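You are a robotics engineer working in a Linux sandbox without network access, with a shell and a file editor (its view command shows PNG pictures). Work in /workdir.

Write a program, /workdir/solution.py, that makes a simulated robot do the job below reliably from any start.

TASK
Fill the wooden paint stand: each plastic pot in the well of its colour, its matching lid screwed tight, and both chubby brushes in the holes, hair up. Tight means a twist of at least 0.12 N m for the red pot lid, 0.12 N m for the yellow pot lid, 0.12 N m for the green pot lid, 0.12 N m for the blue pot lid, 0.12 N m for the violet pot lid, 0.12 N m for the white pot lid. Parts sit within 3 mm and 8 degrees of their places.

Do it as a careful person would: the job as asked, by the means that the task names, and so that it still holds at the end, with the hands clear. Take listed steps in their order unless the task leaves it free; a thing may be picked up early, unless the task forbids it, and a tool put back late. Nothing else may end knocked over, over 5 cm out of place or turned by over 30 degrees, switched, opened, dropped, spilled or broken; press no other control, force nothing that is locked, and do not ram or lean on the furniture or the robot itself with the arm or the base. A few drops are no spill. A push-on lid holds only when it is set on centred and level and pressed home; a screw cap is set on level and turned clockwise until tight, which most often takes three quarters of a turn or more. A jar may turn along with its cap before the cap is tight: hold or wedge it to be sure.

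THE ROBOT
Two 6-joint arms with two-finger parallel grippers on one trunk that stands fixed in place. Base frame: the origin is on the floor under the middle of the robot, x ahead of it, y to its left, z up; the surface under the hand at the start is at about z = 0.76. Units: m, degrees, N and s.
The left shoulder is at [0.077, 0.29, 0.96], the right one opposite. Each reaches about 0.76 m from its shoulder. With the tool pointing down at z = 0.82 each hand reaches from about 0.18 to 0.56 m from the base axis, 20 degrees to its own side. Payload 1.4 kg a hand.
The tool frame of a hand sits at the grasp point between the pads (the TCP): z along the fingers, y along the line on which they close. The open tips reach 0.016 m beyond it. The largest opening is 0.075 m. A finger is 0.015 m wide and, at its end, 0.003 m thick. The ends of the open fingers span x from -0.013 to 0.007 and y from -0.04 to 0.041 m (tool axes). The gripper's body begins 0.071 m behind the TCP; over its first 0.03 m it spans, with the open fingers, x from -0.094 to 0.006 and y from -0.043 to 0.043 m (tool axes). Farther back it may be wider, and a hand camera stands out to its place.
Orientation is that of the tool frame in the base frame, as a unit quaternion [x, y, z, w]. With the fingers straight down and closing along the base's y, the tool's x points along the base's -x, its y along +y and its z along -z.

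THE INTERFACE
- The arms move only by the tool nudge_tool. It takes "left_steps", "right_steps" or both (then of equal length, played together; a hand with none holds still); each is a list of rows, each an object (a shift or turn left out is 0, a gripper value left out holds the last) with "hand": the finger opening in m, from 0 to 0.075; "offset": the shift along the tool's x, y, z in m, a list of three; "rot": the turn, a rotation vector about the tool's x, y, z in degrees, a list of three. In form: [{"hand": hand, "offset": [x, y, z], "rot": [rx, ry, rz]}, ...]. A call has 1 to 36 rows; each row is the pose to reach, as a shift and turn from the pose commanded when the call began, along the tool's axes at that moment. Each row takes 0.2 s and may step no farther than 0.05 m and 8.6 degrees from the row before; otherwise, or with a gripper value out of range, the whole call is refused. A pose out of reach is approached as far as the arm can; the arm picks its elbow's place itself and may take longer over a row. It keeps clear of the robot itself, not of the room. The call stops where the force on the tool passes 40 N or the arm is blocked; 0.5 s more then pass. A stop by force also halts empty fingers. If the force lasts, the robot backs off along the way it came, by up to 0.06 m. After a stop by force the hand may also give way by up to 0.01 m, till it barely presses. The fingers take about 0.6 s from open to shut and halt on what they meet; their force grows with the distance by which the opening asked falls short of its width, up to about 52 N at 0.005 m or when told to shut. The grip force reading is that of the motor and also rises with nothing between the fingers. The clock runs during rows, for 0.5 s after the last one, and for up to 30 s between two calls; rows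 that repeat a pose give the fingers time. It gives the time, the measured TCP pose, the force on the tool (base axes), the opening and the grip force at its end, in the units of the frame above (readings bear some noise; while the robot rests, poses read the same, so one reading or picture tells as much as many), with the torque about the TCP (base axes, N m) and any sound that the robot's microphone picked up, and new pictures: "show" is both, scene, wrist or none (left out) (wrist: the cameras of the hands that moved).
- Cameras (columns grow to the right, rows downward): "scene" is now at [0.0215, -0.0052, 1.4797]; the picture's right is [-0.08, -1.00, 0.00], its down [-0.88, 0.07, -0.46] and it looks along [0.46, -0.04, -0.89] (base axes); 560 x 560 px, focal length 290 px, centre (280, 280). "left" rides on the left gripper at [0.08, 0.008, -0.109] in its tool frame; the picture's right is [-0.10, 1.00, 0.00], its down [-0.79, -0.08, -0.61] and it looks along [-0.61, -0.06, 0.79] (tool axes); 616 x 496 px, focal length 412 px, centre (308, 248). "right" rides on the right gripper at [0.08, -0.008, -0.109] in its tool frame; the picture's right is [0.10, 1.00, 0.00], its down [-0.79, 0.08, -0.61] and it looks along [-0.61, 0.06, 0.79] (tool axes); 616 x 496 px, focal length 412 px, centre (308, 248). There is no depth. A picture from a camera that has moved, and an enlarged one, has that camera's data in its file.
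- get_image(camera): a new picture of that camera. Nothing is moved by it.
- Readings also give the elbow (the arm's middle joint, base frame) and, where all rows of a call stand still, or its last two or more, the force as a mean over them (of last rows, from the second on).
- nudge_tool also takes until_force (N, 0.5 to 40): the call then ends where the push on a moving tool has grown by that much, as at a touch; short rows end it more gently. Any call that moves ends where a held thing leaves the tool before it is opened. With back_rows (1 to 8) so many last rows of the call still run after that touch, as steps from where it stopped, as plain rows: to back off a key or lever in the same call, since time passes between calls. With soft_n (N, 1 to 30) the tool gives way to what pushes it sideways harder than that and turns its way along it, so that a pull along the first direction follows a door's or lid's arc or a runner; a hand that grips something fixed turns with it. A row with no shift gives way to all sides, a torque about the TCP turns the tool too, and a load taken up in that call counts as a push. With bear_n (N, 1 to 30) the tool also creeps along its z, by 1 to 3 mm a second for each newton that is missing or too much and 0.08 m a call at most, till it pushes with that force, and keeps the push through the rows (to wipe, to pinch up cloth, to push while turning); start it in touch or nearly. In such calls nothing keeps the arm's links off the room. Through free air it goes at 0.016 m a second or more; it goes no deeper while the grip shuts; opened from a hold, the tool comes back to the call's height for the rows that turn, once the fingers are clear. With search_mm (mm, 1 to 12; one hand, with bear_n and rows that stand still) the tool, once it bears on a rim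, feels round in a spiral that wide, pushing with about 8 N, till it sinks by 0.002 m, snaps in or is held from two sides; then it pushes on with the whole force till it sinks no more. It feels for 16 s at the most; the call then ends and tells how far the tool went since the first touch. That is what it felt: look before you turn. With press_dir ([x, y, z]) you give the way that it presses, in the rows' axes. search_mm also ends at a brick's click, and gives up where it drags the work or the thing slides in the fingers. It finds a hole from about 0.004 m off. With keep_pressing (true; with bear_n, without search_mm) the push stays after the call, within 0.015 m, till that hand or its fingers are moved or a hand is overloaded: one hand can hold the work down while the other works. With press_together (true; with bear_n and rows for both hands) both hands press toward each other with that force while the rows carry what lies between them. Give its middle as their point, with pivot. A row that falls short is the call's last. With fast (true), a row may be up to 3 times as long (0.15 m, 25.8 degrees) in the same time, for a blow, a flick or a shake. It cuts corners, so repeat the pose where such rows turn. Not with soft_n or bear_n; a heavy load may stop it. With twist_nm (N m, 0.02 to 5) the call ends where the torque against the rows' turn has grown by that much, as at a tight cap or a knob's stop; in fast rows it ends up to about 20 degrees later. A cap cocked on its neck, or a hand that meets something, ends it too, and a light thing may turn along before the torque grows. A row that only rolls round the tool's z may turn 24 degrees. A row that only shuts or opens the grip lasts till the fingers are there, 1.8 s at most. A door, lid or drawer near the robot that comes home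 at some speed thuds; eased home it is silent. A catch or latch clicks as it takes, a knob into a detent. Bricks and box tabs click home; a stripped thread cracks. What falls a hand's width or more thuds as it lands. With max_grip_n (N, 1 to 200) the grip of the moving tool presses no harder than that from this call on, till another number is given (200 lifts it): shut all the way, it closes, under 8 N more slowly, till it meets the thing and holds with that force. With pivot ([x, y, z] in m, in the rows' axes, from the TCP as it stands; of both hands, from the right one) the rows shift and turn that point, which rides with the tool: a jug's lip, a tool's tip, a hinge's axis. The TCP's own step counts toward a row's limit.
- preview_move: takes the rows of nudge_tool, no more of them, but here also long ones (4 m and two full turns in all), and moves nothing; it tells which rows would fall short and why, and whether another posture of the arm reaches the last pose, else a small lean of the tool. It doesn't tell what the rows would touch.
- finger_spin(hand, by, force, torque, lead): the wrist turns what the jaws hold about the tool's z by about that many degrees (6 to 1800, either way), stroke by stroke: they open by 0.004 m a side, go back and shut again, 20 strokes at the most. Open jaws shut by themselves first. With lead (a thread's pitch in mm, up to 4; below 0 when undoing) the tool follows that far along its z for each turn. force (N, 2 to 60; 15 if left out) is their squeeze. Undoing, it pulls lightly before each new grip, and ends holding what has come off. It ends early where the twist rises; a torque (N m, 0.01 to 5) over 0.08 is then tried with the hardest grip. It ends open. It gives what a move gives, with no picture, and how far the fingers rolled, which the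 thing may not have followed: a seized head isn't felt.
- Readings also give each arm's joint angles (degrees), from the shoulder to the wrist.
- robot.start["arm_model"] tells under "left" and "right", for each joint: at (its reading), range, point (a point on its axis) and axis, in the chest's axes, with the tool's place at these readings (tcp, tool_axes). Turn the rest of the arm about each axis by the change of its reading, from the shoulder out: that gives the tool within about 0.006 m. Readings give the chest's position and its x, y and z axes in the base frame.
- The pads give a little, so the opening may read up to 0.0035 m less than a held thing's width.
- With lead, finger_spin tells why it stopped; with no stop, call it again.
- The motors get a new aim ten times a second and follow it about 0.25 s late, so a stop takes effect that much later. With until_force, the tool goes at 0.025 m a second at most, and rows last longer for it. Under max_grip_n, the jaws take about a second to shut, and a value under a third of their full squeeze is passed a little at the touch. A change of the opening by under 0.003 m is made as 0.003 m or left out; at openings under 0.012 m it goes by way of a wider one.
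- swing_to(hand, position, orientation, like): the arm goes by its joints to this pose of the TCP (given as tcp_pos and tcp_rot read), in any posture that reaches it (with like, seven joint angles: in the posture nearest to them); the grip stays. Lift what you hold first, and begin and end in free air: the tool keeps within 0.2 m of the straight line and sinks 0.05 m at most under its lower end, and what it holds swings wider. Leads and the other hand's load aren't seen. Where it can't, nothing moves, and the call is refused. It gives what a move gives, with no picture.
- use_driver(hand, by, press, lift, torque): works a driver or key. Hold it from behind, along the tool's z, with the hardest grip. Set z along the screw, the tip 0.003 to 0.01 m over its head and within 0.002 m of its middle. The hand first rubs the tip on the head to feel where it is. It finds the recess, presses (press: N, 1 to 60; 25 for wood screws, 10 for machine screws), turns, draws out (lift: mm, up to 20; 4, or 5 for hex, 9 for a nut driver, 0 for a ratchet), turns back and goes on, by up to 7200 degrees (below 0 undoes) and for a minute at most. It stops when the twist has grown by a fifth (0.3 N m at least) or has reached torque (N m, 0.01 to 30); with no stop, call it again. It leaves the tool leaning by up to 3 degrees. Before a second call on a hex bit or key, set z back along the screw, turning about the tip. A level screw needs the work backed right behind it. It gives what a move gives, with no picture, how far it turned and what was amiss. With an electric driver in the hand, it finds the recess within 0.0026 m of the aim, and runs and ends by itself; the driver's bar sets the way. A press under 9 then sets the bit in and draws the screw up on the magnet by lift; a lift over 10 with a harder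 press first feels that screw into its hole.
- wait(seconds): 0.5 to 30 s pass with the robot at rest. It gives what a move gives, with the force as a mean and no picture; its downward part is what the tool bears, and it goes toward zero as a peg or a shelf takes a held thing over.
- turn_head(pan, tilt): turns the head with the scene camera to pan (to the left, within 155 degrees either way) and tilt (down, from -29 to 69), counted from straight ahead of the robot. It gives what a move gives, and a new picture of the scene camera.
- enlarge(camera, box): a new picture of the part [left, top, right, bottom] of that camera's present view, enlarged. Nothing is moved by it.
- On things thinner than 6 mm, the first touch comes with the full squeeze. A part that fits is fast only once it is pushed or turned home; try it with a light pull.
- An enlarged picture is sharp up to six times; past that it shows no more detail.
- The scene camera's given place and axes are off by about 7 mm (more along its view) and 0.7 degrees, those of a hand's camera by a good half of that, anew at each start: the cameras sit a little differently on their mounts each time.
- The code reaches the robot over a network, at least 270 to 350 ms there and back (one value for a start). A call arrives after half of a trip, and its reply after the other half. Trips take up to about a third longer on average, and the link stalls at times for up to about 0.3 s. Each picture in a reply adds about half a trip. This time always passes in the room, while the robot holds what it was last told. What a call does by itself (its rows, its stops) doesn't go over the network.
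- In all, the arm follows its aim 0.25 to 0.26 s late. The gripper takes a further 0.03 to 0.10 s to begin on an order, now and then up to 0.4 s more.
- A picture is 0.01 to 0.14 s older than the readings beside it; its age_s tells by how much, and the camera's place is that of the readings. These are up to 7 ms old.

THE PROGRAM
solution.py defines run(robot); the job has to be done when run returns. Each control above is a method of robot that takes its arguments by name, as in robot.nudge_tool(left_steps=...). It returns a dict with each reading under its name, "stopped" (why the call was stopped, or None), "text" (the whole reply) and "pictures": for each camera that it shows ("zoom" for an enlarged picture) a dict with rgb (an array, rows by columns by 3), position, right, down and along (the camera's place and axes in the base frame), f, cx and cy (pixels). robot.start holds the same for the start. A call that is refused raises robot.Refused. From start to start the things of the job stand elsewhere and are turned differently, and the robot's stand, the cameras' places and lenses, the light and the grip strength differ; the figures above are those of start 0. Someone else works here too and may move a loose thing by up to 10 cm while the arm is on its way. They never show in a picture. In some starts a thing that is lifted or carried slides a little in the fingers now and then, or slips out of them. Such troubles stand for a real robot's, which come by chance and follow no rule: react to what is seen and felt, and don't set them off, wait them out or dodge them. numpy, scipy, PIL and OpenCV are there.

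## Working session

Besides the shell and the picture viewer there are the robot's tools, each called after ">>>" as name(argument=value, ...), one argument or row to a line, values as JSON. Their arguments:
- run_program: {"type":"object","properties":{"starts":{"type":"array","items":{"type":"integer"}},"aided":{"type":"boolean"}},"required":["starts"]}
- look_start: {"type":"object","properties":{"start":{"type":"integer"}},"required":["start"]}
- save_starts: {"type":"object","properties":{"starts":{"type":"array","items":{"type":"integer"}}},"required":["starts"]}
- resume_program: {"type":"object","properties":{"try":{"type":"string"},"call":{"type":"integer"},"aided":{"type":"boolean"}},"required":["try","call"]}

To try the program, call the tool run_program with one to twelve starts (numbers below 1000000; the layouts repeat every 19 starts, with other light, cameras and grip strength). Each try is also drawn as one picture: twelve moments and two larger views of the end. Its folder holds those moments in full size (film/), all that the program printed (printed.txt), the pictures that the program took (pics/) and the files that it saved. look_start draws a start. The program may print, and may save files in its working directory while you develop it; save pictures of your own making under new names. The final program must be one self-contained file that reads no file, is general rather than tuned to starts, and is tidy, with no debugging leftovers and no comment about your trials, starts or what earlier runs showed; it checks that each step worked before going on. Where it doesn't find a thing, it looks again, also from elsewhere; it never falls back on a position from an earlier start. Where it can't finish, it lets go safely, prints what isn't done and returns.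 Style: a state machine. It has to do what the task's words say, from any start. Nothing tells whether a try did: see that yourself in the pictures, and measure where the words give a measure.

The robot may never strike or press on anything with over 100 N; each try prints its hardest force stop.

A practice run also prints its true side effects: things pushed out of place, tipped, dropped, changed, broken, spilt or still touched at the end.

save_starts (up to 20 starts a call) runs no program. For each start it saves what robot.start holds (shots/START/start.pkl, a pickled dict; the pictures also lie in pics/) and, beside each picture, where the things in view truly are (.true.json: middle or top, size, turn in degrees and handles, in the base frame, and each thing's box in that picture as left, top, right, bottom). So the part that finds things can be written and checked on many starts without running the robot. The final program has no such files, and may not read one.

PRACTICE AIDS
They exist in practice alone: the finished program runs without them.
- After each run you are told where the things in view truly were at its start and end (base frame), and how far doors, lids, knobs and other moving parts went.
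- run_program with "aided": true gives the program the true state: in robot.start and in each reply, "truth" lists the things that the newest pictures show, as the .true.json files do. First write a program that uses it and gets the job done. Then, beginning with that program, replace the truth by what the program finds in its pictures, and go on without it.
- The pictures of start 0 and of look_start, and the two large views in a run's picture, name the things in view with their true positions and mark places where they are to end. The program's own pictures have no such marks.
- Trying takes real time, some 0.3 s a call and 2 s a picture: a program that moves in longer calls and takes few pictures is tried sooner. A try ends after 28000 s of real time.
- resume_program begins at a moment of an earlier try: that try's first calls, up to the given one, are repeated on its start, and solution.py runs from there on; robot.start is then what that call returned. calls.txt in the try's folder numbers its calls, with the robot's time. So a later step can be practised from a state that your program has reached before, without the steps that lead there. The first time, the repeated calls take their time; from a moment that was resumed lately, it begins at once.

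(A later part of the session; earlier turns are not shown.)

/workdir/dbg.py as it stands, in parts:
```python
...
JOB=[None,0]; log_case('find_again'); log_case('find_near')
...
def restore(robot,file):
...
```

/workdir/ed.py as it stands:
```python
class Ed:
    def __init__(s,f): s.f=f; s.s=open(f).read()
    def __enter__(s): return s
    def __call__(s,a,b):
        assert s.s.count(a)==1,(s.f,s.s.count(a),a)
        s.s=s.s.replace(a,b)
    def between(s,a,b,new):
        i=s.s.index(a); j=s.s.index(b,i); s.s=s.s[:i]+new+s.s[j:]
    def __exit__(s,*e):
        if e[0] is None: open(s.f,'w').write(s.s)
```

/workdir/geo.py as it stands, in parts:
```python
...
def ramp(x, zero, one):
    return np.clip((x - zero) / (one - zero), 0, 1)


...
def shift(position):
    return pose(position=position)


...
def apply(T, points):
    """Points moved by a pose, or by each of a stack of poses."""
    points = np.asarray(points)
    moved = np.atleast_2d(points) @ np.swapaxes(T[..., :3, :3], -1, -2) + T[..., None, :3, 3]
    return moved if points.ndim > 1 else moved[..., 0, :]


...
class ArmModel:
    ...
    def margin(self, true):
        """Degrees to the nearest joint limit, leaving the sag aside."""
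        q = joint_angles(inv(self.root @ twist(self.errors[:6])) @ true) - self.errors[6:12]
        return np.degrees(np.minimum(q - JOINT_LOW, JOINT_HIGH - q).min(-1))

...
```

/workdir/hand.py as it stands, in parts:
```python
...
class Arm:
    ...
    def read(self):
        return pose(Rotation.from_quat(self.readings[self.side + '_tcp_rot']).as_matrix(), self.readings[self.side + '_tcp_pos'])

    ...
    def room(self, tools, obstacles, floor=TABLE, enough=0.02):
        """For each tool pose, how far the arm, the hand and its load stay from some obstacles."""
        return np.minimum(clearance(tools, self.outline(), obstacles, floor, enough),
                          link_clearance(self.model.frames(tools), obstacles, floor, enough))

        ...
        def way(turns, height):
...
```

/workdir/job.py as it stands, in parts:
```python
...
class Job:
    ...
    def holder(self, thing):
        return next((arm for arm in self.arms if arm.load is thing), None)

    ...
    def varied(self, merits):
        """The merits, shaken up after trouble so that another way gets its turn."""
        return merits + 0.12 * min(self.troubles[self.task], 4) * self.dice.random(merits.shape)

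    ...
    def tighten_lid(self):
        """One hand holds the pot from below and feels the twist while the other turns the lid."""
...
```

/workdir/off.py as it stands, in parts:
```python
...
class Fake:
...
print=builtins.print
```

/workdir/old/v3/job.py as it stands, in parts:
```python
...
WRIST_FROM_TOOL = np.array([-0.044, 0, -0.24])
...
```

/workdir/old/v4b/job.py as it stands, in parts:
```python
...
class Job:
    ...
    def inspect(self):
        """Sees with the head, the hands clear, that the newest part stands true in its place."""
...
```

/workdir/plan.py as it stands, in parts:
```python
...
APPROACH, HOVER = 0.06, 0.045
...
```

```bash
cd /workdir && cat hand.py; cat t77.py; cat dry.py
```

```text
from plan import *

# ---------------------------------------------------------------- arms

STROKE_STEP, HELD_BACK = 6.0, 0.014
WRIST_FROM_TOOL = np.array([-0.044, 0, -0.24])
ARM_STIFFNESS, WRIST_STIFFNESS = 300, 9


class Trouble(Exception):
    """A step did not work."""


def camera_pose(picture):
    axes = np.array([picture['right'], picture['down'], picture['along']]).T
    return pose(Rotation.from_matrix(axes).as_matrix(), picture['position'])


class Arm:
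    """One arm, moved in true poses of its tool."""

    def __init__(self, robot, side, readings):
        self.robot, self.side, self.readings = robot, side, readings
        self.sign = 1 if side == 'left' else -1
        self.command = self.read
        self.model = ArmModel([0.06, 0.3 * self.sign, 0.96], inv(self.read) @ camera_pose(robot.start['pictures'][side]))
        self.rest = joint_angles(pose(DOWN, [0.27, 0, 0.04])) + np.radians([72 * self.sign, 0, 0, 0, 0, 0])
        self.lag = np.zeros(6)
        self.other = self.load = self.grip = None

    @property
    def read(self):
        return pose(Rotation.from_quat(self.readings[self.side + '_tcp_rot']).as_matrix(), self.readings[self.side + '_tcp_pos'])

    @property
    def joints(self):
        return self.model.joints_read(self.read)

    @property
    def tool(self):
        return self.model.true(self.joints)

    @property
    def aim(self):
        return self.model.true(self.model.joints_read(self.command))

    @property
    def camera(self):
        return self.tool @ self.model.mount

    @property
    def opening(self):
        return self.readings[self.side + '_grip_width']

    @property
    def torque(self):
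        return np.dot(self.readings[self.side + '_moment'], self.read[:3, 2])

    @property
    def load_pose(self):
        return self.tool @ self.grip

    @property
    def load_upright(self):
        return angle(self.load_pose[:3, 2], Z) < 8

    @property
    def holds_hair(self):
        return apply(inv(self.grip), 0.008 * Z)[2] > HAIR

    def outline(self):
        """Points on the hand and its load, in the tool frame."""
        load = [apply(self.grip, self.load.outline())] if self.load else []
        return np.vstack([hand_outline(self.opening), *load])

    def parts(self, berth=0):
        """Corners of the convex parts of the hand and the arm."""
        return [apply(self.tool, part) for part in hand_parts(self.opening)] + link_parts(self.model.frames(self.tool), berth)

    def solids(self):
        """The hand and the arm as obstacles for the other arm."""
        return [Solid(part) for part in self.parts(BERTH)]

    def room(self, tools, obstacles, floor=TABLE, enough=0.02):
        """For each tool pose, how far the arm, the hand and its load stay from some obstacles."""
        return np.minimum(clearance(tools, self.outline(), obstacles, floor, enough),
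                          link_clearance(self.model.frames(tools), obstacles, floor, enough))

    def nudge(self, rows, end):
        """Plays rows that lead to a pose. A stop leaves the robot aiming at where the tool is, a row out of reach as far off as before."""
        lag = self.model.joints_read(self.command) - self.joints
        reply = self.robot.nudge_tool(**{self.side + '_steps': rows})
        self.readings.update(reply)
        self.command = end
        if reply['stopped'] or 'out of reach' in reply['text']:
            self.command = self.read if reply['stopped'] else self.model.read(self.joints + lag)
            raise Trouble(f"the {self.side} arm {reply['stopped'] or 'fell short'}")

    def go(self, path):
        """Goes through true poses, a row for each."""
        aims = [self.command]
        for aim in self.model.read(np.clip(self.model.joints(path), JOINT_LOW, JOINT_HIGH)):
            aims.extend(line(aims[-1], aim, 0.04))
        for first in range(1, len(aims), 24):
            part = np.array(aims[first:first + 24])
            ways = untwist(inv(self.command) @ part)
            self.nudge([{'offset': way[:3].tolist(), 'rot': np.degrees(way[3:]).tolist()} for way in ways], part[-1])

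    def move(self, goal, step=0.015):
        self.go(line(self.aim, goal, step))

    def glide(self, goal, stage=0.01):
        """Goes straight to a pose in short stages, aiming off by as much as the joints have been lagging."""
        way = line(self.tool, goal, stage / 2)
        for part in np.array_split(way, (len(way) + 1) // 2):
            lag = self.model.joints_read(self.command) - self.joints
            self.lag = 0.7 * lag + 0.3 * self.lag
            self.go(self.model.true(self.model.joints(part) + self.lag))
            due = self.model.true(self.model.joints_read(self.command) - self.lag)
            if norm((self.tool - due)[:3, 3]) > HELD_BACK:
                raise Trouble(f'something holds the {self.side} hand back')

    def press(self, depth):
        """Aims lower by a depth, slowly; the soft joints turn that into about 0.3 N a millimetre."""
        self.move(shift(-depth * Z) @ self.aim, 0.0025)

    def bear(self, aim, forces):
        """Aims off from a pose by as much as the arm and the wrist give way when the load bears with each of some forces."""
        wrist = apply(aim, WRIST_FROM_TOOL)
        bends = turn(np.cross(self.load_pose[:3, 3] - wrist, forces) / WRIST_STIFFNESS)
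        self.go(pose(bends, wrist + forces / ARM_STIFFNESS) @ shift(-wrist) @ aim)

    def within_reach(self, tool):
        """A grasp, leant by a few degrees if the joints would meet their limits on the last of the way to it."""
        tools = tool @ along(directions(range(0, 9, 2), 2), np.zeros(3))
        margins = self.model.margin(tools[:, None] @ shift([0 * Z, -0.02 * Z])).min(1)
        return tools[np.minimum(margins, 2).argmax()]

    def way_to(self, goal, obstacles, spare=0):
        """The lowest way to a pose that clears the obstacles well; else the best one, or None if that has not so much to spare."""
        outline, start = self.outline(), self.aim
        ends = np.array([start, goal])
        drawn_in = shift(0.1 * unit((self.model.root - ends)[:, :3, 3] * [1, 1, 0])) @ ends

        def gaps(poses):
            return self.room(np.r_[poses, shift(-0.008 * Z) @ poses], obstacles).reshape(2, -1).min(0)

        def reached(poses):
            return np.clip(self.model.joints(poses), JOINT_LOW, JOINT_HIGH)

        def way(turns, height):
            def raised(T):
                return shift(np.maximum(0, height - apply(T, outline)[..., 2].min(-1))[..., None] * Z) @ T

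            first, last = raised(turns)
            a, b = reached(first), reached(last)
            across = self.model.true(np.linspace(a, b, int(np.degrees(np.abs(b - a).max()) / 4) + 2))
            return self.model.true(reached(np.vstack([line(start, first, 0.02), raised(across), line(last, goal, 0.02)])))

        at_start, at_goal = gaps(ends)
        wanted = min(0.012, at_start - 0.001, at_goal - 0.001)
        short = norm(goal[:3, 3] - start[:3, 3]) < 0.08
        tried = []
        for turns, height in product((ends, ends @ shift(-APPROACH * Z), drawn_in), [TABLE] * int(short) + [0.825, 0.86, 0.9, 0.94, 0.98]):
            path = way(turns, height)
            tried.append((gaps(path).min(), path))
            if tried[-1][0] >= wanted:
                break
        gap, path = max(tried, key=lambda entry: entry[0])
        return path if gap > min(spare, at_start, max(at_goal, -0.002)) - 0.004 else None

    def travel(self, path):
        if path is None:
            raise Trouble(f'the {self.side} arm finds no free way')
        self.go(path)
        miss = untwist(inv(self.command) @ self.read)
        if norm(miss[:3]) > 0.03 or norm(miss[3:]) > 0.12:
            self.command = self.read
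            raise Trouble(f'the {self.side} arm has not arrived')

    def stroke(self, place, grasp, obstacles):
        """The longest run of clockwise spins of a place through which the hand can keep a grasp."""
        spins = spin(-np.arange(0, 720, STROKE_STEP))
        tools = place @ spins @ grasp
        outline, as_read = hand_outline(0.053), self.model.read(self.model.joints(tools))
        gaps = np.minimum(clearance(tools, outline, obstacles), clearance(as_read, outline, [TRUNK], 0))
        runs = np.split(spins, np.flatnonzero((self.model.margin(tools) < 5) | (gaps < 0.004)))
        return max((run[1:] for run in runs), key=len)

    def way_to_rest(self, obstacles, spare=0):
        return [] if np.abs(self.joints - self.rest).max() < 0.1 else self.way_to(self.model.true(self.rest), obstacles, spare)

    def park(self, obstacles):
        path = self.way_to_rest(obstacles, -np.inf)
        if len(path):
            self.travel(path)

    def shy_off(self, obstacles):
        """Moves a little way to where there is the most room, if the other arm is close."""
        if self.room(self.tool[None], self.other.solids(), 0)[0] < 0.015:
            ways = shift(np.array([0.02, 0.04])[:, None, None] * directions([0, 45, 90], 45)) @ self.aim
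            rooms = np.mean([self.room(tools, obstacles, enough=0.06) for tools in ways], 0)
            self.move(ways[1, (rooms - (self.model.margin(ways[1]) < 0)).argmax()])

    def settle(self):
        self.readings.update(self.robot.wait(seconds=0.5))

    def set_opening(self, opening):
        self.nudge([{'hand': opening}] * 2, self.command)

    def fits(self, thing):
        return 0.72 * 2 * thing.radius - 0.001 < self.opening < 2 * thing.radius + 0.002

    def check_grip(self, thing):
        if not self.fits(thing):
            raise Trouble(f'the {self.side} hand, {1000 * self.opening:.0f} mm open, does not hold the {thing}')

    def shut_on(self, thing):
        """Grips a thing, which the pads centre and square up between them."""
        self.set_opening(0)
        self.check_grip(thing)
        if thing.kind == 'brush' and self.opening < HAIR_WIDTH:
            raise Trouble(f'the {self.side} hand has met the hair of the {thing}')
        seen = inv(self.tool) @ thing.pose
        self.load, self.grip = thing, along(seen[:3, 2] * [1, 0, 1], seen[:3, 3] * [1, 0, 1])

    def release(self):
        """Opens the hand and draws it back."""
        thing, self.load = self.load, None
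        thing.pose = self.load_pose
        self.withdraw(thing.opening)

    def withdraw(self, opening):
        self.set_opening(opening)
        self.move(self.aim @ shift(-APPROACH * Z), 0.01)
exec(open('off.py').read())
np.set_printoptions(precision=0,suppress=True,linewidth=200)
for run,n in [('060_start170',159),('060_start164',935),('060_start165',1078),('059_start152',1312)]:
    J=state(run,n); L,R=J.arms; jar=R.load; held=inv(R.grip)
    g=GRASPS['jar'][0]; g=g[(g[:,2,2]>.999)&(g[:,2,3]<0)][0]
    swept=spin(-np.arange(0,151,30.))@held; tools=SPINS[::2]@g
    print(run,'bench',J.table.bench[0,3])
    for z in (.9,.94,.98,1.02,1.06):
        row=[]
        for x in (.26,.3,.35,.4,.45,.5):
            best=(-99,)
            for y in (-.03,-.015,0,.015,.03):
              for k,ax in enumerate([(0,-1,0),(.17,-1,0),(-.17,-1,0),(0,-1,.12)]):
                pl=along(np.array(ax,float),[x,y,z])@SPINS[::2]
                T=pl[:,None]@swept; gm=R.model.margin(T).min(1); gm[apply(T,WRIST_FROM_TOOL)[...,2].min(1)<.88]=-99; gm=gm.max()
                A=pl[0]@tools; tm=np.minimum(L.model.margin(A),L.model.margin(A@shift(-APPROACH*Z))+3); tm[apply(A,WRIST_FROM_TOOL)[:,2]<.88]=-99
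                best=max(best,(round(min(gm,tm.max())),round(y*1e3),k))
            row.append(best)
        print('  z',z,row)
# planning dry run with perfect tracking and no pictures
exec(open(sys.argv[1] if (sys:=__import__('sys')) and False else 'off.py').read())
import inspect
np.set_printoptions(precision=0,suppress=True,linewidth=170)
def print(*a): OUT.append(' '.join(map(str,a)))
OUT=[]
class V:
    def __init__(s,arm): s.camera=arm.camera; s.eye=s.camera[:3,3]
    def behind(s,*a): return s
    def of(s,*a): return s
def nudge(arm,rows,end):
    arm.command=end
    if 'hand' in rows[0]:
        if rows[0]['hand']: arm.readings[arm.side+'_grip_width']=rows[0]['hand']
        else: arm.readings[arm.side+'_grip_width']-=.016
    else:
        arm.readings[arm.side+'_tcp_pos']=arm.command[:3,3]; arm.readings[arm.side+'_tcp_rot']=Rotation.from_matrix(arm.command[:3,:3]).as_quat()
    JOB[0].robot.n+=1
Arm.nudge=nudge; Arm.fits=lambda a,t:True; Arm.settle=lambda a:None; Arm.release=_release; Arm.press=lambda a,d:None
_go=Arm.go; WORST=[]
def go(arm,path):
    J=JOB[0]; path=np.array(path); F=arm.model.frames(path); o=[Solid(p) for p in arm.other.parts()]
    g=min(link_clearance(F,o+J.table.obstacles(arm.load),BOARD,.03).min(),clearance(path,arm.outline(),o[8:],0,.03).min())
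    who=[f.function for f in inspect.stack()[1:8] if f.function not in('g','travel','<lambda>','<genexpr>')][:3]
    h=clearance(path,arm.outline(),o[:8],0,.03).min() if 'travel' in [f.function for f in inspect.stack()[1:3]] else 1
    WORST.append((g,h,who))
    if g<.009 or h<.006: print('TIGHT links %.0f hands %.0f'%(g*1e3,h*1e3),arm.side,J.task,who[:2],min([(round(1e3*link_clearance(F,[x],0,.03).min()),i) for i,x in enumerate(o+J.table.obstacles(arm.load))]),round(1e3*link_clearance(F,[],BOARD,.03).min()),np.degrees(arm.model.joints(path[-1])))
    _go(arm,path)
Arm.go=go
Job.look=lambda J,arm,around=None:V(arm); Job.look_down=lambda J,a:V(J.arms[0])
Job.find_resting=lambda J,v,t:True
def find_held(J,v,h,l,fan=93): h.load.pose=h.load_pose; return .9 if RNG.random()<.7 else .4
Job.find_held=find_held
def anchor(J,v): return np.eye(4)
Job.anchor=anchor
fit=lambda *a,**k:(None,1,0); find_standing=lambda v,p:p.pose; find_home=lambda v,t,h:(h,.9); find_near=lambda v,t,g,*a:(g,.9)
Job.feel_end=lambda J,a:None
def insert(J,arm,goal,d,b): arm.glide(aligned(arm.load_pose,goal)@inv(arm.grip)); return True
Job.insert=insert
def wring(J,arm,helper):
    axis,start=arm.load_pose,arm.aim; arm.go(axis@spin(-np.arange(0,151,10.))@inv(axis)@start); return True
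Job.wring=wring
def survey(J): J.park_both(); return J.choose
Job.survey=survey
COUNT=Counter()
for nm in ('meet','pick_up','set_down'):
    def mk(f,nm):
        def g(*a,**k): COUNT[nm]+=1; return f(*a,**k)
        return g
    setattr(Job,nm,mk(getattr(Job,nm),nm))
for run in sys.argv[1:]:
    RNG=np.random.default_rng(0); OUT.clear(); WORST.clear(); COUNT.clear(); t0=time.time()
    J,st=restore(Fake(),sorted(glob.glob(f'runs/{run}/state_*_stage_pot.pkl'))[0]); JOB[0]=J
    for t in J.table.things():
        if t.pose is None: J.troubles[t if t.kind=='brush' else t.colour]=9
    J.run(J.choose)
    builtins.print(run,'done',len(J.done),dict(COUNT),'worst %.0f'%(1e3*min(w[0] for w in WORST)),'%.0f s'%(time.time()-t0))
    for l in OUT:
        if l.startswith(('TIGHT','trouble','not done')): builtins.print('    ',l[:150])
    sys.stdout.flush()
```

```bash
cd /workdir && cat t76.py; cat off.py; sed -n 1,183p plan.py
```

```text
exec(open('off.py').read())
np.set_printoptions(precision=0,suppress=True,linewidth=170)
for run,n in [('060_start170',166),('060_start164',1003),('060_start165',1085),('060_start164',944)]:
    J=restore(Fake(),f'runs/{run}/state_%04d_recover.pkl'%n)[0]; L,R=J.arms; jar=R.load
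    print(run,n,'jar',jar.pose[:3,3]*1e3,jar.pose[:3,2]*100,'bench',J.table.bench[:3,3]*1e3,'L q',np.degrees(L.joints),'R q',np.degrees(R.joints))
    g=GRASPS['jar'][0]; g=g[(g[:,2,2]>.999)&(g[:,2,3]<0)][0]
    T=jar.pose@SPINS[::2]@g@shift(-APPROACH*Z); ob=J.obstacles(L)
    print(' margins',L.model.margin(T)); print(' room',L.room(T,ob)*1e3); print(' q5',np.degrees(L.model.joints(T)[:,3:]).T[:2])
    print(' ways',[L.way_to(t,ob) is not None for t in T])
    print(' start room',L.room(L.aim[None],ob)*1e3)
# offline restore of a logged state
import sys,glob,types,re
src=open('solution.py').read(); exec(src)
class Fake:
    Refused=RuntimeError; start={}
def state(run,n):
    return restore(Fake(),glob.glob(f'runs/{run}/state_%04d*.pkl'%n)[0])[0]
print=builtins.print
from geo import *

# ---------------------------------------------------------------- the things, in the frame that the stand sets

TABLE, BOARD, ON_RESTS, STAND_TOP = 0.76, 0.768, 0.784, 0.788
STAND_HALF = np.array([0.075, 0.125])
WELLS = {'red': (0.045, 0.087), 'green': (0.045, 0.022), 'violet': (0.045, -0.043),
         'yellow': (-0.026, 0.087), 'blue': (-0.026, 0.022), 'white': (-0.026, -0.043)}
HOLES = [(0.04, -0.1), (-0.03, -0.1)]
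WELL_DEPTH, HOLE_DEPTH = 0.013, 0.022

# Radius and ends along the axis, which points to the mouth, the lid's top or the hair. A jar is a pot with its lid.
SIZES = {'pot': (0.018, -0.019, 0.019), 'lid': (0.0185, -0.006, 0.006),
         'jar': (0.0185, -0.019, 0.021), 'brush': (0.006, -0.078, 0.078)}
FERRULE, HAIR, HAIR_WIDTH = 0.041, 0.056, 0.0095


class Thing:
    def __init__(self, kind, colour, place):
        self.kind, self.colour, self.pose = kind, colour, place

    def __str__(self):
        return f'{self.colour} {self.kind}'

    @property
    def radius(self):
        return SIZES[self.kind][0]

    @property
    def opening(self):
        """How wide the fingers open for it."""
        return 2 * self.radius + 0.016

    @property
    def mark(self):
        """The point by which it is spotted."""
        return apply(self.pose, FERRULE * Z * (self.kind == 'brush'))

    def outline(self):
        """Points on its surface, in its own frame."""
        radius, low, high = SIZES[self.kind]
        return np.vstack([circle(radius, z, 8) for z in np.linspace(low, high, int((high - low) / 0.015) + 2)])

    def spots(self):
        """A few points all over it, that a view of it should show."""
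        spine = np.linspace(*SIZES[self.kind][1:], 8)[1:-1, None] * Z
        return apply(self.pose, spine) + self.radius * directions([0, 90, 180], 90)

    def bottom(self):
        return apply(self.pose, self.outline())[:, 2].min()

    def distance(self, points):
        radius, low, high = SIZES[self.kind]
        p = apply(inv(self.pose), points)
        return np.maximum(norm(p[..., :2]) - radius, np.abs(p[..., 2] - (low + high) / 2) - (high - low) / 2)

    def overlaps(self, other):
        return any(a.distance(apply(b.pose, 0.6 * b.outline())).min() < 0 for a, b in ((self, other), (other, self)))


class Solid:
    """A convex obstacle given by its corners."""

    def __init__(self, corners):
        self.corners = corners
        self.planes = np.unique(ConvexHull(corners).equations.round(6), axis=0)

    def distance(self, points):
        return (points @ self.planes[:, :3].T + self.planes[:, 3]).max(-1)


TRUNK = Solid(box((-0.2, -0.45, 0.7), (0.168, 0.45, 0.89)))


def hand_parts(opening):
    """Corners of the convex parts of a hand in its tool frame, the fingers first."""
    def section(side, z, back, thickness):
        return [(x, side * (opening / 2 + y), z) for x in (back, 0.006) for y in (0, thickness)]

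    levels = [(0.016, -0.006, 0.003), (-0.02, -0.041, 0.009), (-0.071, -0.097, 0.028)]
    fingers = [np.array(section(side, *a) + section(side, *b)) for a, b in zip(levels, levels[1:]) for side in (1, -1)]
    return fingers + [box((-0.097, -0.045, -0.105), (0.008, 0.045, -0.071)),
                      box((-0.08, -0.036, -0.21), (-0.008, 0.036, -0.105)),
                      box((0.008, -0.014, -0.125), (0.07, 0.014, -0.1)),
                      box((0.07, -0.022, -0.136), (0.104, 0.022, -0.1))]


def filled(corners, step):
    """Points on and in a convex part."""
    return np.vstack([np.linspace(a, b, int(norm(a - b) / step) + 2) for a, b in combinations(corners, 2)])


def hand_outline(opening):
    """Points on and in a hand, in its tool frame."""
    points = np.vstack([filled(part, 0.014) for part in hand_parts(opening)])
    corners = np.vstack(hand_parts(opening))
    return np.vstack([corners, points[np.unique(np.round(points / 0.014), axis=0, return_index=True)[1]]])


def clearance(tools, outline, obstacles, floor=TABLE, enough=0.02):
    """For each tool pose, how far the outline stays from the floor and the obstacles."""
    gap = np.minimum((tools[:, 2, :3] @ outline.T).min(1) + tools[:, 2, 3] - floor, enough)
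    free = np.flatnonzero(gap > 0)
    points = apply(tools[free], outline).reshape(-1, 3)
    owner = np.repeat(free, len(outline))
    hulls = [o.corners if isinstance(o, Solid) else apply(o.pose, o.outline()) for o in obstacles]
    low = points[:, 2] < max([hull[:, 2].max() for hull in hulls], default=0) + enough
    points, owner = points[low], owner[low]
    for obstacle, hull in zip(obstacles, hulls):
        near = ((points > hull.min(0) - enough) & (points < hull.max(0) + enough)).all(1)
        np.minimum.at(gap, owner[near], obstacle.distance(points[near]))
    return gap


# Middle lines of the upper arm, the cranked forearm and the wrist with its motor, each in its link's frame.
BONES = [np.array(bone) for bone in ([(0, 0, 0.05), (0, 0, UPPER_ARM)], [(0, 0, 0), (-0.06, 0, 0), (-0.06, 0, 0.245)],
                                     [(0, 0, 0), (0, 0, WRIST), (-0.06, 0, WRIST)])]
LINK_RADIUS, BERTH = 0.048, 0.018


def link_parts(frames, berth=0):
    """Corners of the convex parts of an arm, with a berth around them."""
    ball = (LINK_RADIUS + berth) * directions([0, 45, 90, 135, 180], 45)
    return [apply(frame, np.r_[a + ball, b + ball]) for frame, bone in zip(frames, BONES) for a, b in zip(bone, bone[1:])]


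def link_clearance(frames, obstacles, floor=TABLE, enough=0.02):
    """For each posture of an arm, how far its links stay from the floor and the obstacles."""
    lines = [np.linspace(bone[:-1], bone[1:], 8).reshape(-1, 3) for bone in BONES]
    return np.min([clearance(frame, points, obstacles, floor, enough + LINK_RADIUS) for frame, points in zip(frames, lines)], 0) - LINK_RADIUS


# ---------------------------------------------------------------- grasps

APPROACH, HOVER = 0.06, 0.045
SPINS = spin(np.arange(0, 360, 10.0))


def make_grasps(kind, places):
    """Tool poses in a thing's frame, up to a spin about its axis, and their merits.

    They lean every way from the axis, at places given as (height on the axis, distance ahead of the TCP, merit).
    Round things are best taken along their axis, a brush so that the hand's camera does not see it end on.
    """
    tools, merits = [], []
    palm = [Solid(part) for part in hand_parts(0)[4:]]
    outline = Thing(kind, None, None).outline()
    for lean, (height, ahead, merit) in product(np.arange(-180, 180, 7.5), places):
        tool = pose(DOWN, height * Z) @ spin(lean, Y) @ shift(-ahead * Z)
        if min(part.distance(apply(inv(tool), outline)).min() for part in palm) > 0.008:
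            tools.append(tool)
            end_on = ramp(abs(unit(apply(tool, [0.08, 0, -0.109 - APPROACH]))[2]), 0.85, 0.95)
            merits.append(merit - (0.6 * end_on if kind == 'brush' else 0.3 * abs(np.sin(np.radians(lean)))))
    return np.array(tools), np.array(merits)


GRASPS = {
    'pot': make_grasps('pot', [(-0.008, 0.008, -0.1), (-0.002, 0.008, 0)]),
    'lid': make_grasps('lid', [(h, 0.01, -30 * abs(h - 0.002)) for h in (-0.002, 0, 0.002, 0.004)]),
    'jar': make_grasps('jar', [(-0.008, 0.008, -0.1), (0.015, 0.009, 0)]),
    'brush': make_grasps('brush', [(h, a, -20 * abs(a - 0.006) - 5 * abs(h))
                                   for h, a in [*product((-0.04, -0.02, 0, 0.042), (0.006, 0.012)), (-0.064, 0.012)]]),
}


def rate(model, tools, opening, obstacles, floor):
    """Merit of working at each tool pose: room at the joints and around the hand; -inf where there is none."""
    shape, tools = tools.shape[:-2], tools.reshape(-1, 4, 4)
    merits = np.full(len(tools), -np.inf)
    keep = np.flatnonzero(model.margin(tools) > 2)
    back = tools[keep] @ shift(-APPROACH * Z)
    margin = np.min([model.margin(T) for T in (tools[keep], back, shift(HOVER * Z) @ tools[keep])], 0)
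    keep, back, margin = keep[margin > 2], back[margin > 2], margin[margin > 2]
    outline = hand_outline(opening)
    gap = clearance(tools[keep], outline, [], floor)
    keep, back, margin = keep[gap > 0], back[gap > 0], margin[gap > 0]
    tips = outline[:, 2] > 0.008
    gap = np.min([clearance(T, outline[~tips], obstacles, floor) for T in (tools[keep], back)], 0)
    tip_gap = clearance(tools[keep], outline[tips], obstacles, floor - 0.002)
    merit = ramp(margin, 0, 12) + ramp(gap, 0, 0.008) + 0.5 * ramp(tip_gap, 0, 0.004)
    link_gap = np.min([link_clearance(model.frames(T), obstacles, floor) for T in (tools[keep], back)], 0)
    merits[keep] = np.where((gap > 0.002) & (tip_gap > 0.001) & (link_gap > 0.005), merit, -np.inf)
    return merits.reshape(shape)
```

```bash
cd /workdir && cat geo.py
```

```text
from collections import Counter
from copy import copy
from itertools import combinations, product

import cv2
import numpy as np
from numpy.lib.stride_tricks import sliding_window_view
from scipy.ndimage import maximum_filter
from scipy.optimize import least_squares
from scipy.spatial import ConvexHull
from scipy.spatial.transform import Rotation

# ---------------------------------------------------------------- geometry

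X, Y, Z = np.eye(3)
DOWN = np.diag([-1.0, 1.0, -1.0])


def norm(v):
    return np.linalg.norm(v, axis=-1)


def unit(v):
    return v / np.maximum(norm(v), 1e-12)[..., None]


def angle(a, b):
    return np.degrees(np.arccos(np.clip((unit(a) * unit(b)).sum(-1), -1, 1)))


def ramp(x, zero, one):
    return np.clip((x - zero) / (one - zero), 0, 1)


def turn(vector):
    """Rotation matrix, or a stack of them, for a rotation vector."""
    vector = np.asarray(vector, float)
    return Rotation.from_rotvec(vector.reshape(-1, 3)).as_matrix().reshape(vector.shape + (3,))


def pose(rotation=np.eye(3), position=(0, 0, 0)):
    rotation, position = np.asarray(rotation), np.asarray(position)
    T = np.zeros(np.broadcast_shapes(rotation.shape[:-2], position.shape[:-1]) + (4, 4))
    T[..., :3, :3], T[..., :3, 3], T[..., 3, 3] = rotation, position, 1
    return T


def shift(position):
    return pose(position=position)


def spin(degrees, axis=Z):
    return pose(turn(np.radians(degrees)[..., None] * axis))


def inv(T):
    return np.linalg.inv(T)


def apply(T, points):
    """Points moved by a pose, or by each of a stack of poses."""
    points = np.asarray(points)
    moved = np.atleast_2d(points) @ np.swapaxes(T[..., :3, :3], -1, -2) + T[..., None, :3, 3]
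    return moved if points.ndim > 1 else moved[..., 0, :]


def twist(x):
    """Pose for a shift and a rotation vector."""
    return pose(turn(x[..., 3:6]), x[..., :3])


def untwist(T):
    return np.concatenate([T[..., :3, 3], Rotation.from_matrix(T[..., :3, :3]).as_rotvec()], -1)


def along(axis, position):
    """A pose at a position whose z is the given axis."""
    axis = unit(np.asarray(axis, float))
    y = unit(np.cross(axis, np.where(np.abs(axis[..., :1]) < 0.9, X, Y)))
    return pose(np.stack([np.cross(y, axis), y, axis], -1), position)


def aligned(T, goal):
    """The goal, spun about its z so as to differ least from T."""
    R = goal[:3, :3].T @ T[:3, :3]
    return goal @ spin(np.degrees(np.arctan2(R[1, 0] - R[0, 1], R[0, 0] + R[1, 1])))


def line(A, B, step):
    """Poses on the straight way from A to B, at most a step apart."""
    way = untwist(inv(A) @ B)
    count = int(max(norm(way[:3]) / step, np.degrees(norm(way[3:])) / min(7, 500 * step))) + 1
    return A @ twist(np.linspace(0, 1, count + 1)[1:, None] * way)


def box(low, high):
    return np.array(list(product(*zip(low, high))))


def circle(radius, height=0.0, count=48):
    a = np.arange(count) * 2 * np.pi / count
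    return np.stack([radius * np.cos(a), radius * np.sin(a), height + 0 * a], -1)


def directions(tilts, step):
    """Axes at these tilts from upright, about a step in degrees apart."""
    return np.vstack([circle(np.sin(tilt), np.cos(tilt), max(1, round(360 / step * np.sin(tilt)))) for tilt in np.radians(tilts)])


# ---------------------------------------------------------------- arm model

SHOULDER_OUT, UPPER_ARM, FOREARM, WRIST = 0.02, 0.264, 0.2523, 0.0739
FOREARM_BEND = np.radians(13.76)
WRIST_TO_TCP = np.array([0.044, 0, 0.1664])
JOINT_LOW = np.radians([-130, -80, 28, -87, -81, -117])
JOINT_HIGH = np.radians([130, 115, 170, 87, 81, 117])


def links(q):
    """Elbow, wrist and tool for joint angles, seen from the arm's root."""
    yaw = turn(q[..., :1] * Z)
    pitches = np.cumsum(q[..., 1:4], -1) - [0, FOREARM_BEND, 0]
    upper, fore, hand = (yaw @ turn(pitches[..., i, None] * Y) for i in range(3))
    elbow = SHOULDER_OUT * yaw[..., 0] + UPPER_ARM * upper[..., 2]
    wrist = elbow + FOREARM * fore[..., 2]
    tool = hand @ turn(q[..., 4:5] * X) @ turn(q[..., 5:] * Z)
    return elbow, wrist, pose(tool, wrist + WRIST * hand[..., 2] + tool @ WRIST_TO_TCP)


def link_frames(q):
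    """Poses of the upper arm, the forearm and the wrist for joint angles, seen from the arm's root."""
    yaw, (elbow, wrist, _) = turn(q[..., :1] * Z), links(q)
    pitches = np.cumsum(q[..., 1:4], -1)
    return [pose(yaw @ turn(pitches[..., i, None] * Y), joint) for i, joint in enumerate((SHOULDER_OUT * yaw[..., 0], elbow, wrist))]


def joint_angles(T):
    """Joint angles for a tool pose seen from the arm's root; the elbow is up, and stretches no farther than it may."""
    centre = T[..., :3, 3] - T[..., :3, :3] @ WRIST_TO_TCP
    yaw = np.arctan2(centre[..., 1], centre[..., 0])
    R = turn(-yaw[..., None] * Z) @ T[..., :3, :3]
    pitch = np.arctan2(R[..., 0, 2], R[..., 2, 2]) % (2 * np.pi)
    side = -np.arcsin(np.clip(R[..., 1, 2], -1, 1))
    roll = np.arctan2(R[..., 1, 0], R[..., 1, 1])
    out = norm(centre[..., :2]) - SHOULDER_OUT - WRIST * np.sin(pitch)
    up = centre[..., 2] - WRIST * np.cos(pitch)
    bend = np.arccos(np.clip((out**2 + up**2 - UPPER_ARM**2 - FOREARM**2) / (2 * UPPER_ARM * FOREARM), -1, 1))
    bend = np.maximum(bend, JOINT_LOW[2] - FOREARM_BEND)
    lift = np.arctan2(out, up) - np.arctan2(FOREARM * np.sin(bend), UPPER_ARM + FOREARM * np.cos(bend))
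    elbow = bend + FOREARM_BEND
    return np.stack([yaw, lift, elbow, pitch - lift - elbow, side, roll], -1)


class ArmModel:
    """Where the tool truly is for a reading: root, joint, sag and camera-mount errors, learnt from pictures."""

    MEAN = np.r_[np.zeros(12), np.radians([0.03, 0.05, 0.4, 0.4]), np.zeros(6)]
    SPREAD = np.r_[[0.01] * 3, np.radians([1, 1, 1, 0.7, 1.2, 1.5, 2.5, 2.5, 2.5]),
                   np.radians([0.05, 0.15, 0.3, 0.4]), [0.004] * 3, np.radians([0.35] * 3)]

    def __init__(self, root, mount):
        self.root, self.nominal_mount = shift(root), mount
        self.errors = self.MEAN

    @property
    def mount(self):
        return self.nominal_mount @ twist(self.errors[16:])

    def bend(self, q):
        """How far the joints truly stand from their readings."""
        elbow, wrist, tool = links(q)
        hand = apply(tool, [-0.04, 0, -0.11])
        radial = turn(q[..., :1] * Z)[..., 0]
        e, w, h = ((p * radial).sum(-1) for p in (elbow, wrist, hand))
        sideways = -np.cross(radial, hand)[..., 2] * np.cos(q[..., 1:4].sum(-1))
        load = [0 * e, 11 * e + 13 * w + 11 * h, 13 * (w - e) + 11 * (h - e), 11 * (h - w), 7 * sideways, 0 * e]
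        return self.errors[6:12] + np.stack(load, -1) * np.r_[0, self.errors[12:16], 0]

    def joints_read(self, read):
        return joint_angles(inv(self.root) @ read)

    def read(self, q):
        return self.root @ links(q)[2]

    def true(self, q):
        return self.root @ twist(self.errors[:6]) @ links(q + self.bend(q))[2]

    def frames(self, true):
        """The true poses of the links when the tool has this true pose."""
        root = self.root @ twist(self.errors[:6])
        return [root @ frame for frame in link_frames(joint_angles(inv(root) @ true))]

    def joints(self, true):
        """The joint readings at which the tool has this true pose."""
        q = joint_angles(inv(self.root @ twist(self.errors[:6])) @ true)
        return q - self.bend(q - self.errors[6:12])

    def margin(self, true):
        """Degrees to the nearest joint limit, leaving the sag aside."""
        q = joint_angles(inv(self.root @ twist(self.errors[:6])) @ true) - self.errors[6:12]
        return np.degrees(np.minimum(q - JOINT_LOW, JOINT_HIGH - q).min(-1))

    def learn(self, q, cameras):
        """Fits the errors to true camera poses at joint readings; gives the worst miss in metres."""
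        weight = 1 / np.r_[[0.0006] * 3, np.radians([0.12] * 3)]

        def misses(errors):
            self.errors = errors
            return untwist(self.nominal_mount @ inv(cameras) @ self.true(q) @ self.mount @ inv(self.nominal_mount))

        def misfit(errors):
            return np.r_[(misses(errors) * weight).ravel(), (errors - self.MEAN) / self.SPREAD]

        best = least_squares(misfit, self.errors, x_scale=self.SPREAD, loss='soft_l1', f_scale=3, max_nfev=10).x
        return norm(misses(best)[:, :3]).max()
```

```bash
cd /workdir && cat > e1.py <<'EOF'
from ed import Ed
with Ed('job.py') as e:
    e("(0.87, 0.9, 0.94, 0.98))))","(0.87, 0.9, 0.94, 0.98, 1.03))))")
    e("""        apart = taker.sign * (wrists - apply(places @ held, WRIST_FROM_TOOL)[:, None])[..., 1]
        totals = self.varied(merits + 2 * ramp(margins, 3, 14) + 2 * ramp(apart, 0.1, 0.35) - 12 * places[:, None, 2, 3])
        totals[(margins < 3) | (apart < 0.12) | (wrists[..., 2] < 0.88)] = -np.inf
""","""        behind = taker.model.margin(aims @ shift(-APPROACH * Z))
        apart = taker.sign * (wrists - apply(places @ held, WRIST_FROM_TOOL)[:, None])[..., 1]
        ease = ramp(margins, 3, 14) + ramp(behind, -4, 3) + ramp(apart, 0.1, 0.35)
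        totals = self.varied(merits + 2 * ease - 12 * places[:, None, 2, 3])
        totals[(margins < 3) | (behind < -4) | (apart < 0.12) | (wrists[..., 2] < 0.88)] = -np.inf
""")
    e("if np.isfinite(totals[i, j]) and taker.model.margin(way[1]) > -5 and taker.room(","if np.isfinite(totals[i, j]) and taker.room(")
EOF
python3 e1.py && cat mk.sh build.sh && ./mk.sh "STOP=lambda J,n:sum(J.troubles.values())>12" "FORCE=24" && cat > t78.py <<'EOF'
exec(open('off.py').read())
np.set_printoptions(precision=0,suppress=True,linewidth=200)
class Done(Exception): pass
import inspect
def park(J,arm):
    L=inspect.currentframe().f_back.f_locals
    i,j=L['i'],L['j']
    print('   place',L['places'][i][:3,3]*1e3,L['places'][i][:3,2]*100,'giver %.0f taker %.0f behind %.0f'%(L['giver'].model.margin(L['places'][i]@L['swept']).min(),L['taker'].model.margin(L['aims'][i,j]),L['behind'][i,j]),'n',np.isfinite(L['totals']).sum())
    raise Done
Job.park=park
for run in sys.argv[1:]:
    for f in sorted(glob.glob(f'runs/{run}/state_*_tighten_lid.pkl'))[::3]:
        J,st=restore(Fake(),f); JOB[0]=J; t0=time.time()
        print(run,f.split('/')[-1],'bench %.0f'%(J.table.bench[0,3]*1e3),J.holder(J.table.paints[J.task][0]).side,end='')
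        try: Job.tighten_lid.__wrapped__(J) if hasattr(Job.tighten_lid,'__wrapped__') else J.tighten_lid()
        except Done: pass
        except Trouble as t: print('   TROUBLE',t)
        sys.stdout.flush()
EOF
(OMP_NUM_THREADS=1 timeout 500 python3 t78.py 060_start160 060_start161 060_start162 060_start163 060_start164 060_start165 > o1.txt 2>&1 &  OMP_NUM_THREADS=1 timeout 500 python3 t78.py 060_start166 060_start167 060_start168 060_start169 060_start170 060_start171 > o2.txt 2>&1; wait); cat o1.txt o2.txt
```

```text
#!/bin/bash
# mk.sh [extra python lines...] : dev build
./build.sh geo.py plan.py hand.py see.py job.py dbg.py
for l in "$@"; do echo "$l" >> solution.py; done
python3 -m pyflakes solution.py 2>/dev/null | grep -v redefinition; python3 -c "import ast;ast.parse(open('solution.py').read())"
#!/bin/bash
# usage: build.sh files...  -> solution.py
cat "$@" | grep -v -E "^from (geo|lib|vis|see|hand|plan|job) import" > solution.py
060_start160 state_0185_tighten_lid.pkl bench 420 right   place [ 300.    0. 1030.] [  -0. -100.    0.] giver 14 taker 16 behind 4 n 637
060_start160 state_0832_tighten_lid.pkl bench 420 right   place [ 300.    0. 1030.] [  -0. -100.    0.] giver 15 taker 16 behind 4 n 617
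060_start161 state_0171_tighten_lid.pkl bench 463 right   place [343.   0. 980.] [  -0. -100.    0.] giver 9 taker 13 behind 2 n 407
060_start161 state_0731_tighten_lid.pkl bench 463 right   place [343.   0. 980.] [  -0. -100.    0.] giver 10 taker 13 behind 2 n 550
060_start162 state_0222_tighten_lid.pkl bench 465 right   place [345.   0. 980.] [  -0. -100.    0.] giver 12 taker 14 behind 3 n 883
060_start162 state_0870_tighten_lid.pkl bench 465 right   place [345.   0. 980.] [  -0. -100.    0.] giver 11 taker 16 behind 4 n 792
060_start163 state_0191_tighten_lid.pkl bench 363 right   place [ 303.    0. 1030.] [  -0. -100.    0.] giver 13 taker 14 behind 4 n 388
060_start163 state_0978_tighten_lid.pkl bench 363 right   place [ 303.    0. 1030.] [  -0. -100.    0.] giver 13 taker 14 behind 4 n 388
060_start164 state_0149_tighten_lid.pkl bench 472 right   place [352.   0. 980.] [  -0. -100.    0.] giver 8 taker 14 behind 3 n 811
060_start164 state_0935_tighten_lid.pkl bench 472 right   place [352.   0. 980.] [  -0. -100.    0.] giver 8 taker 13 behind 3 n 696
060_start164 state_1245_tighten_lid.pkl bench 472 right   place [352.   0. 980.] [  -0. -100.    0.] giver 8 taker 14 behind 3 n 821
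060_start165 state_0148_tighten_lid.pkl bench 478 right   place [ 358.    0. 1030.] [  -0. -100.    0.] giver 10 taker 13 behind 3 n 617
060_start165 state_1078_tighten_lid.pkl bench 478 right   place [358.   0. 980.] [  -0. -100.    0.] giver 6 taker 13 behind 3 n 399
060_start165 state_1716_tighten_lid.pkl bench 478 right   place [358.   0. 980.] [  -0. -100.    0.] giver 8 taker 14 behind 3 n 555
060_start166 state_0162_tighten_lid.pkl bench 411 right   place [ 291.   30. 1030.] [  -0. -100.    0.] giver 14 taker 15 behind 0 n 586
060_start166 state_0781_tighten_lid.pkl bench 411 right   place [ 291.    0. 1030.] [  -0. -100.    0.] giver 11 taker 16 behind 5 n 642
060_start167 state_0173_tighten_lid.pkl bench 403 right   place [403.   0. 940.] [  -0. -100.    0.] giver 6 taker 13 behind 3 n 680
060_start167 state_0786_tighten_lid.pkl bench 403 right   place [ 283.   30. 1030.] [  -0. -100.    0.] giver 14 taker 16 behind 1 n 588
060_start168 state_0161_tighten_lid.pkl bench 462 right   place [342.  30. 980.] [  -0. -100.    0.] giver 8 taker 12 behind 3 n 419
060_start168 state_0816_tighten_lid.pkl bench 462 right   place [342.  30. 980.] [  -0. -100.    0.] giver 8 taker 12 behind 3 n 434
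060_start169 state_0166_tighten_lid.pkl bench 405 right   place [ 285.    0. 1030.] [  -0. -100.    0.] giver 11 taker 19 behind 7 n 598
060_start169 state_0879_tighten_lid.pkl bench 405 right   place [405.   0. 980.] [  -0. -100.    0.] giver 8 taker 13 behind 3 n 586
060_start170 state_0159_tighten_lid.pkl bench 519 right   place [399.   0. 940.] [  -0. -100.    0.] giver 5 taker 6 behind 1 n 123
060_start170 state_0712_tighten_lid.pkl bench 519 right   place [399.   0. 940.] [  -0. -100.    0.] giver 5 taker 6 behind 1 n 147
060_start170 state_1321_tighten_lid.pkl bench 519 right   place [399.   0. 940.] [  -0. -100.    0.] giver 3 taker 6 behind 1 n 120
060_start171 state_0171_tighten_lid.pkl bench 414 right   place [ 294.    0. 1030.] [  -0. -100.    0.] giver 10 taker 14 behind 5 n 228
060_start171 state_1014_tighten_lid.pkl bench 414 right   place [ 294.    0. 1030.] [  -0. -100.    0.] giver 10 taker 11 behind 5 n 239
060_start171 state_1803_tighten_lid.pkl bench 414 right   place [ 294.    0. 1030.] [  -0. -100.    0.] giver 8 taker 8 behind 3 n 56
```

```bash
cd /workdir && cat > e1.py <<'EOF'
from ed import Ed
with Ed('job.py') as e:
    e("ease = ramp(margins, 3, 14) + ramp(behind, -4, 3) + ramp(apart, 0.1, 0.35)","ease = ramp(margins, 3, 12) + ramp(behind, -4, 1) + ramp(apart, 0.1, 0.35)")
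    e("2 * ease - 12 * places[:, None, 2, 3])","2 * ease - 4 * ramp(places[:, None, 2, 3], 0.85, 1.03) ** 2)")
EOF
python3 e1.py && ./mk.sh "STOP=lambda J,n:sum(J.troubles.values())>12" "FORCE=24" ; (OMP_NUM_THREADS=1 timeout 500 python3 t78.py 060_start160 060_start161 060_start162 060_start163 060_start164 060_start165 > o1.txt 2>&1 &  OMP_NUM_THREADS=1 timeout 500 python3 t78.py 060_start166 060_start167 060_start168 060_start169 060_start170 060_start171 > o2.txt 2>&1; wait); cat o1.txt o2.txt | cut -c1-12,19-23,40-; grep -n "trouble\|STATE\|state" runs/060_start170/log.txt | sed -n 1,40p | cut -c1-200
```

```text
060_start160_0185 bench 420 right   place [420.   0. 940.] [  -0. -100.    0.] giver 9 taker 10 behind 0 n 637
060_start160_0832 bench 420 right   place [420.   0. 940.] [  -0. -100.    0.] giver 9 taker 10 behind 0 n 617
060_start161_0171 bench 463 right   place [403.   0. 940.] [  -0. -100.    0.] giver 7 taker 8 behind -0 n 407
060_start161_0731 bench 463 right   place [403.   0. 940.] [  -0. -100.    0.] giver 8 taker 8 behind -0 n 550
060_start162_0222 bench 465 right   place [405.   0. 940.] [  -0. -100.    0.] giver 9 taker 10 behind 1 n 883
060_start162_0870 bench 465 right   place [405.   0. 940.] [  -0. -100.    0.] giver 9 taker 10 behind 1 n 792
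060_start163_0191 bench 363 right   place [363.   0. 980.] [  -0. -100.    0.] giver 10 taker 12 behind 1 n 388
060_start163_0978 bench 363 right   place [363.   0. 980.] [  -0. -100.    0.] giver 10 taker 12 behind 1 n 388
060_start164_0149 bench 472 right   place [472.   0. 940.] [  -0. -100.    0.] giver 6 taker 9 behind 1 n 811
060_start164_0935 bench 472 right   place [412.   0. 940.] [  -0. -100.    0.] giver 6 taker 10 behind 1 n 696
060_start164_1245 bench 472 right   place [472.   0. 940.] [  -0. -100.    0.] giver 6 taker 9 behind 1 n 821
060_start165_0148 bench 478 right   place [418.   0. 940.] [  -0. -100.    0.] giver 5 taker 7 behind 3 n 617
060_start165_1078 bench 478 right   place [418.   0. 940.] [  -0. -100.    0.] giver 3 taker 9 behind 1 n 399
060_start165_1716 bench 478 right   place [418.   0. 940.] [  -0. -100.    0.] giver 5 taker 10 behind 1 n 555
060_start166_0162 bench 411 right   place [411.   0. 940.] [  -0. -100.    0.] giver 3 taker 9 behind 1 n 586
060_start166_0781 bench 411 right   place [411.   0. 940.] [  -0. -100.    0.] giver 5 taker 9 behind 1 n 642
060_start167_0173 bench 403 right   place [403.   0. 940.] [  -0. -100.    0.] giver 6 taker 10 behind 2 n 680
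060_start167_0786 bench 403 right   place [403.   0. 940.] [  -0. -100.    0.] giver 4 taker 10 behind 2 n 588
060_start168_0161 bench 462 right   place [342.  30. 940.] [  -0. -100.    0.] giver 8 taker 7 behind 2 n 419
060_start168_0816 bench 462 right   place [342.  30. 940.] [  -0. -100.    0.] giver 8 taker 7 behind 2 n 434
060_start169_0166 bench 405 right   place [405.   0. 980.] [  -0. -100.    0.] giver 9 taker 12 behind 3 n 598
060_start169_0879 bench 405 right   place [405.   0. 940.] [  -0. -100.    0.] giver 4 taker 11 behind 2 n 586
060_start170_0159 bench 519 right   place [399.   0. 940.] [  -0. -100.    0.] giver 5 taker 6 behind 1 n 123
060_start170_0712 bench 519 right   place [399.   0. 940.] [  -0. -100.    0.] giver 5 taker 6 behind 1 n 147
060_start170_1321 bench 519 right   place [399.   0. 940.] [  -0. -100.    0.] giver 3 taker 6 behind 1 n 120
060_start171_0171 bench 414 right   place [354.   0. 980.] [  -0. -100.    0.] giver 5 taker 13 behind 1 n 228
060_start171_1014 bench 414 right   place [354.   0. 980.] [  -0. -100.    0.] giver 5 taker 10 behind 2 n 239
060_start171_1803 bench 414 right   place [ 294.    0. 1030.] [  -0. -100.    0.] giver 8 taker 13 behind 1 n 56
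27:trouble: the left arm finds no free way
66:trouble: no grip on the red jar suits its place
137:trouble: the right hand, 0 mm open, does not hold the violet lid
395:END #1628 t=3383 real=2027 done 8 troubles 3
```

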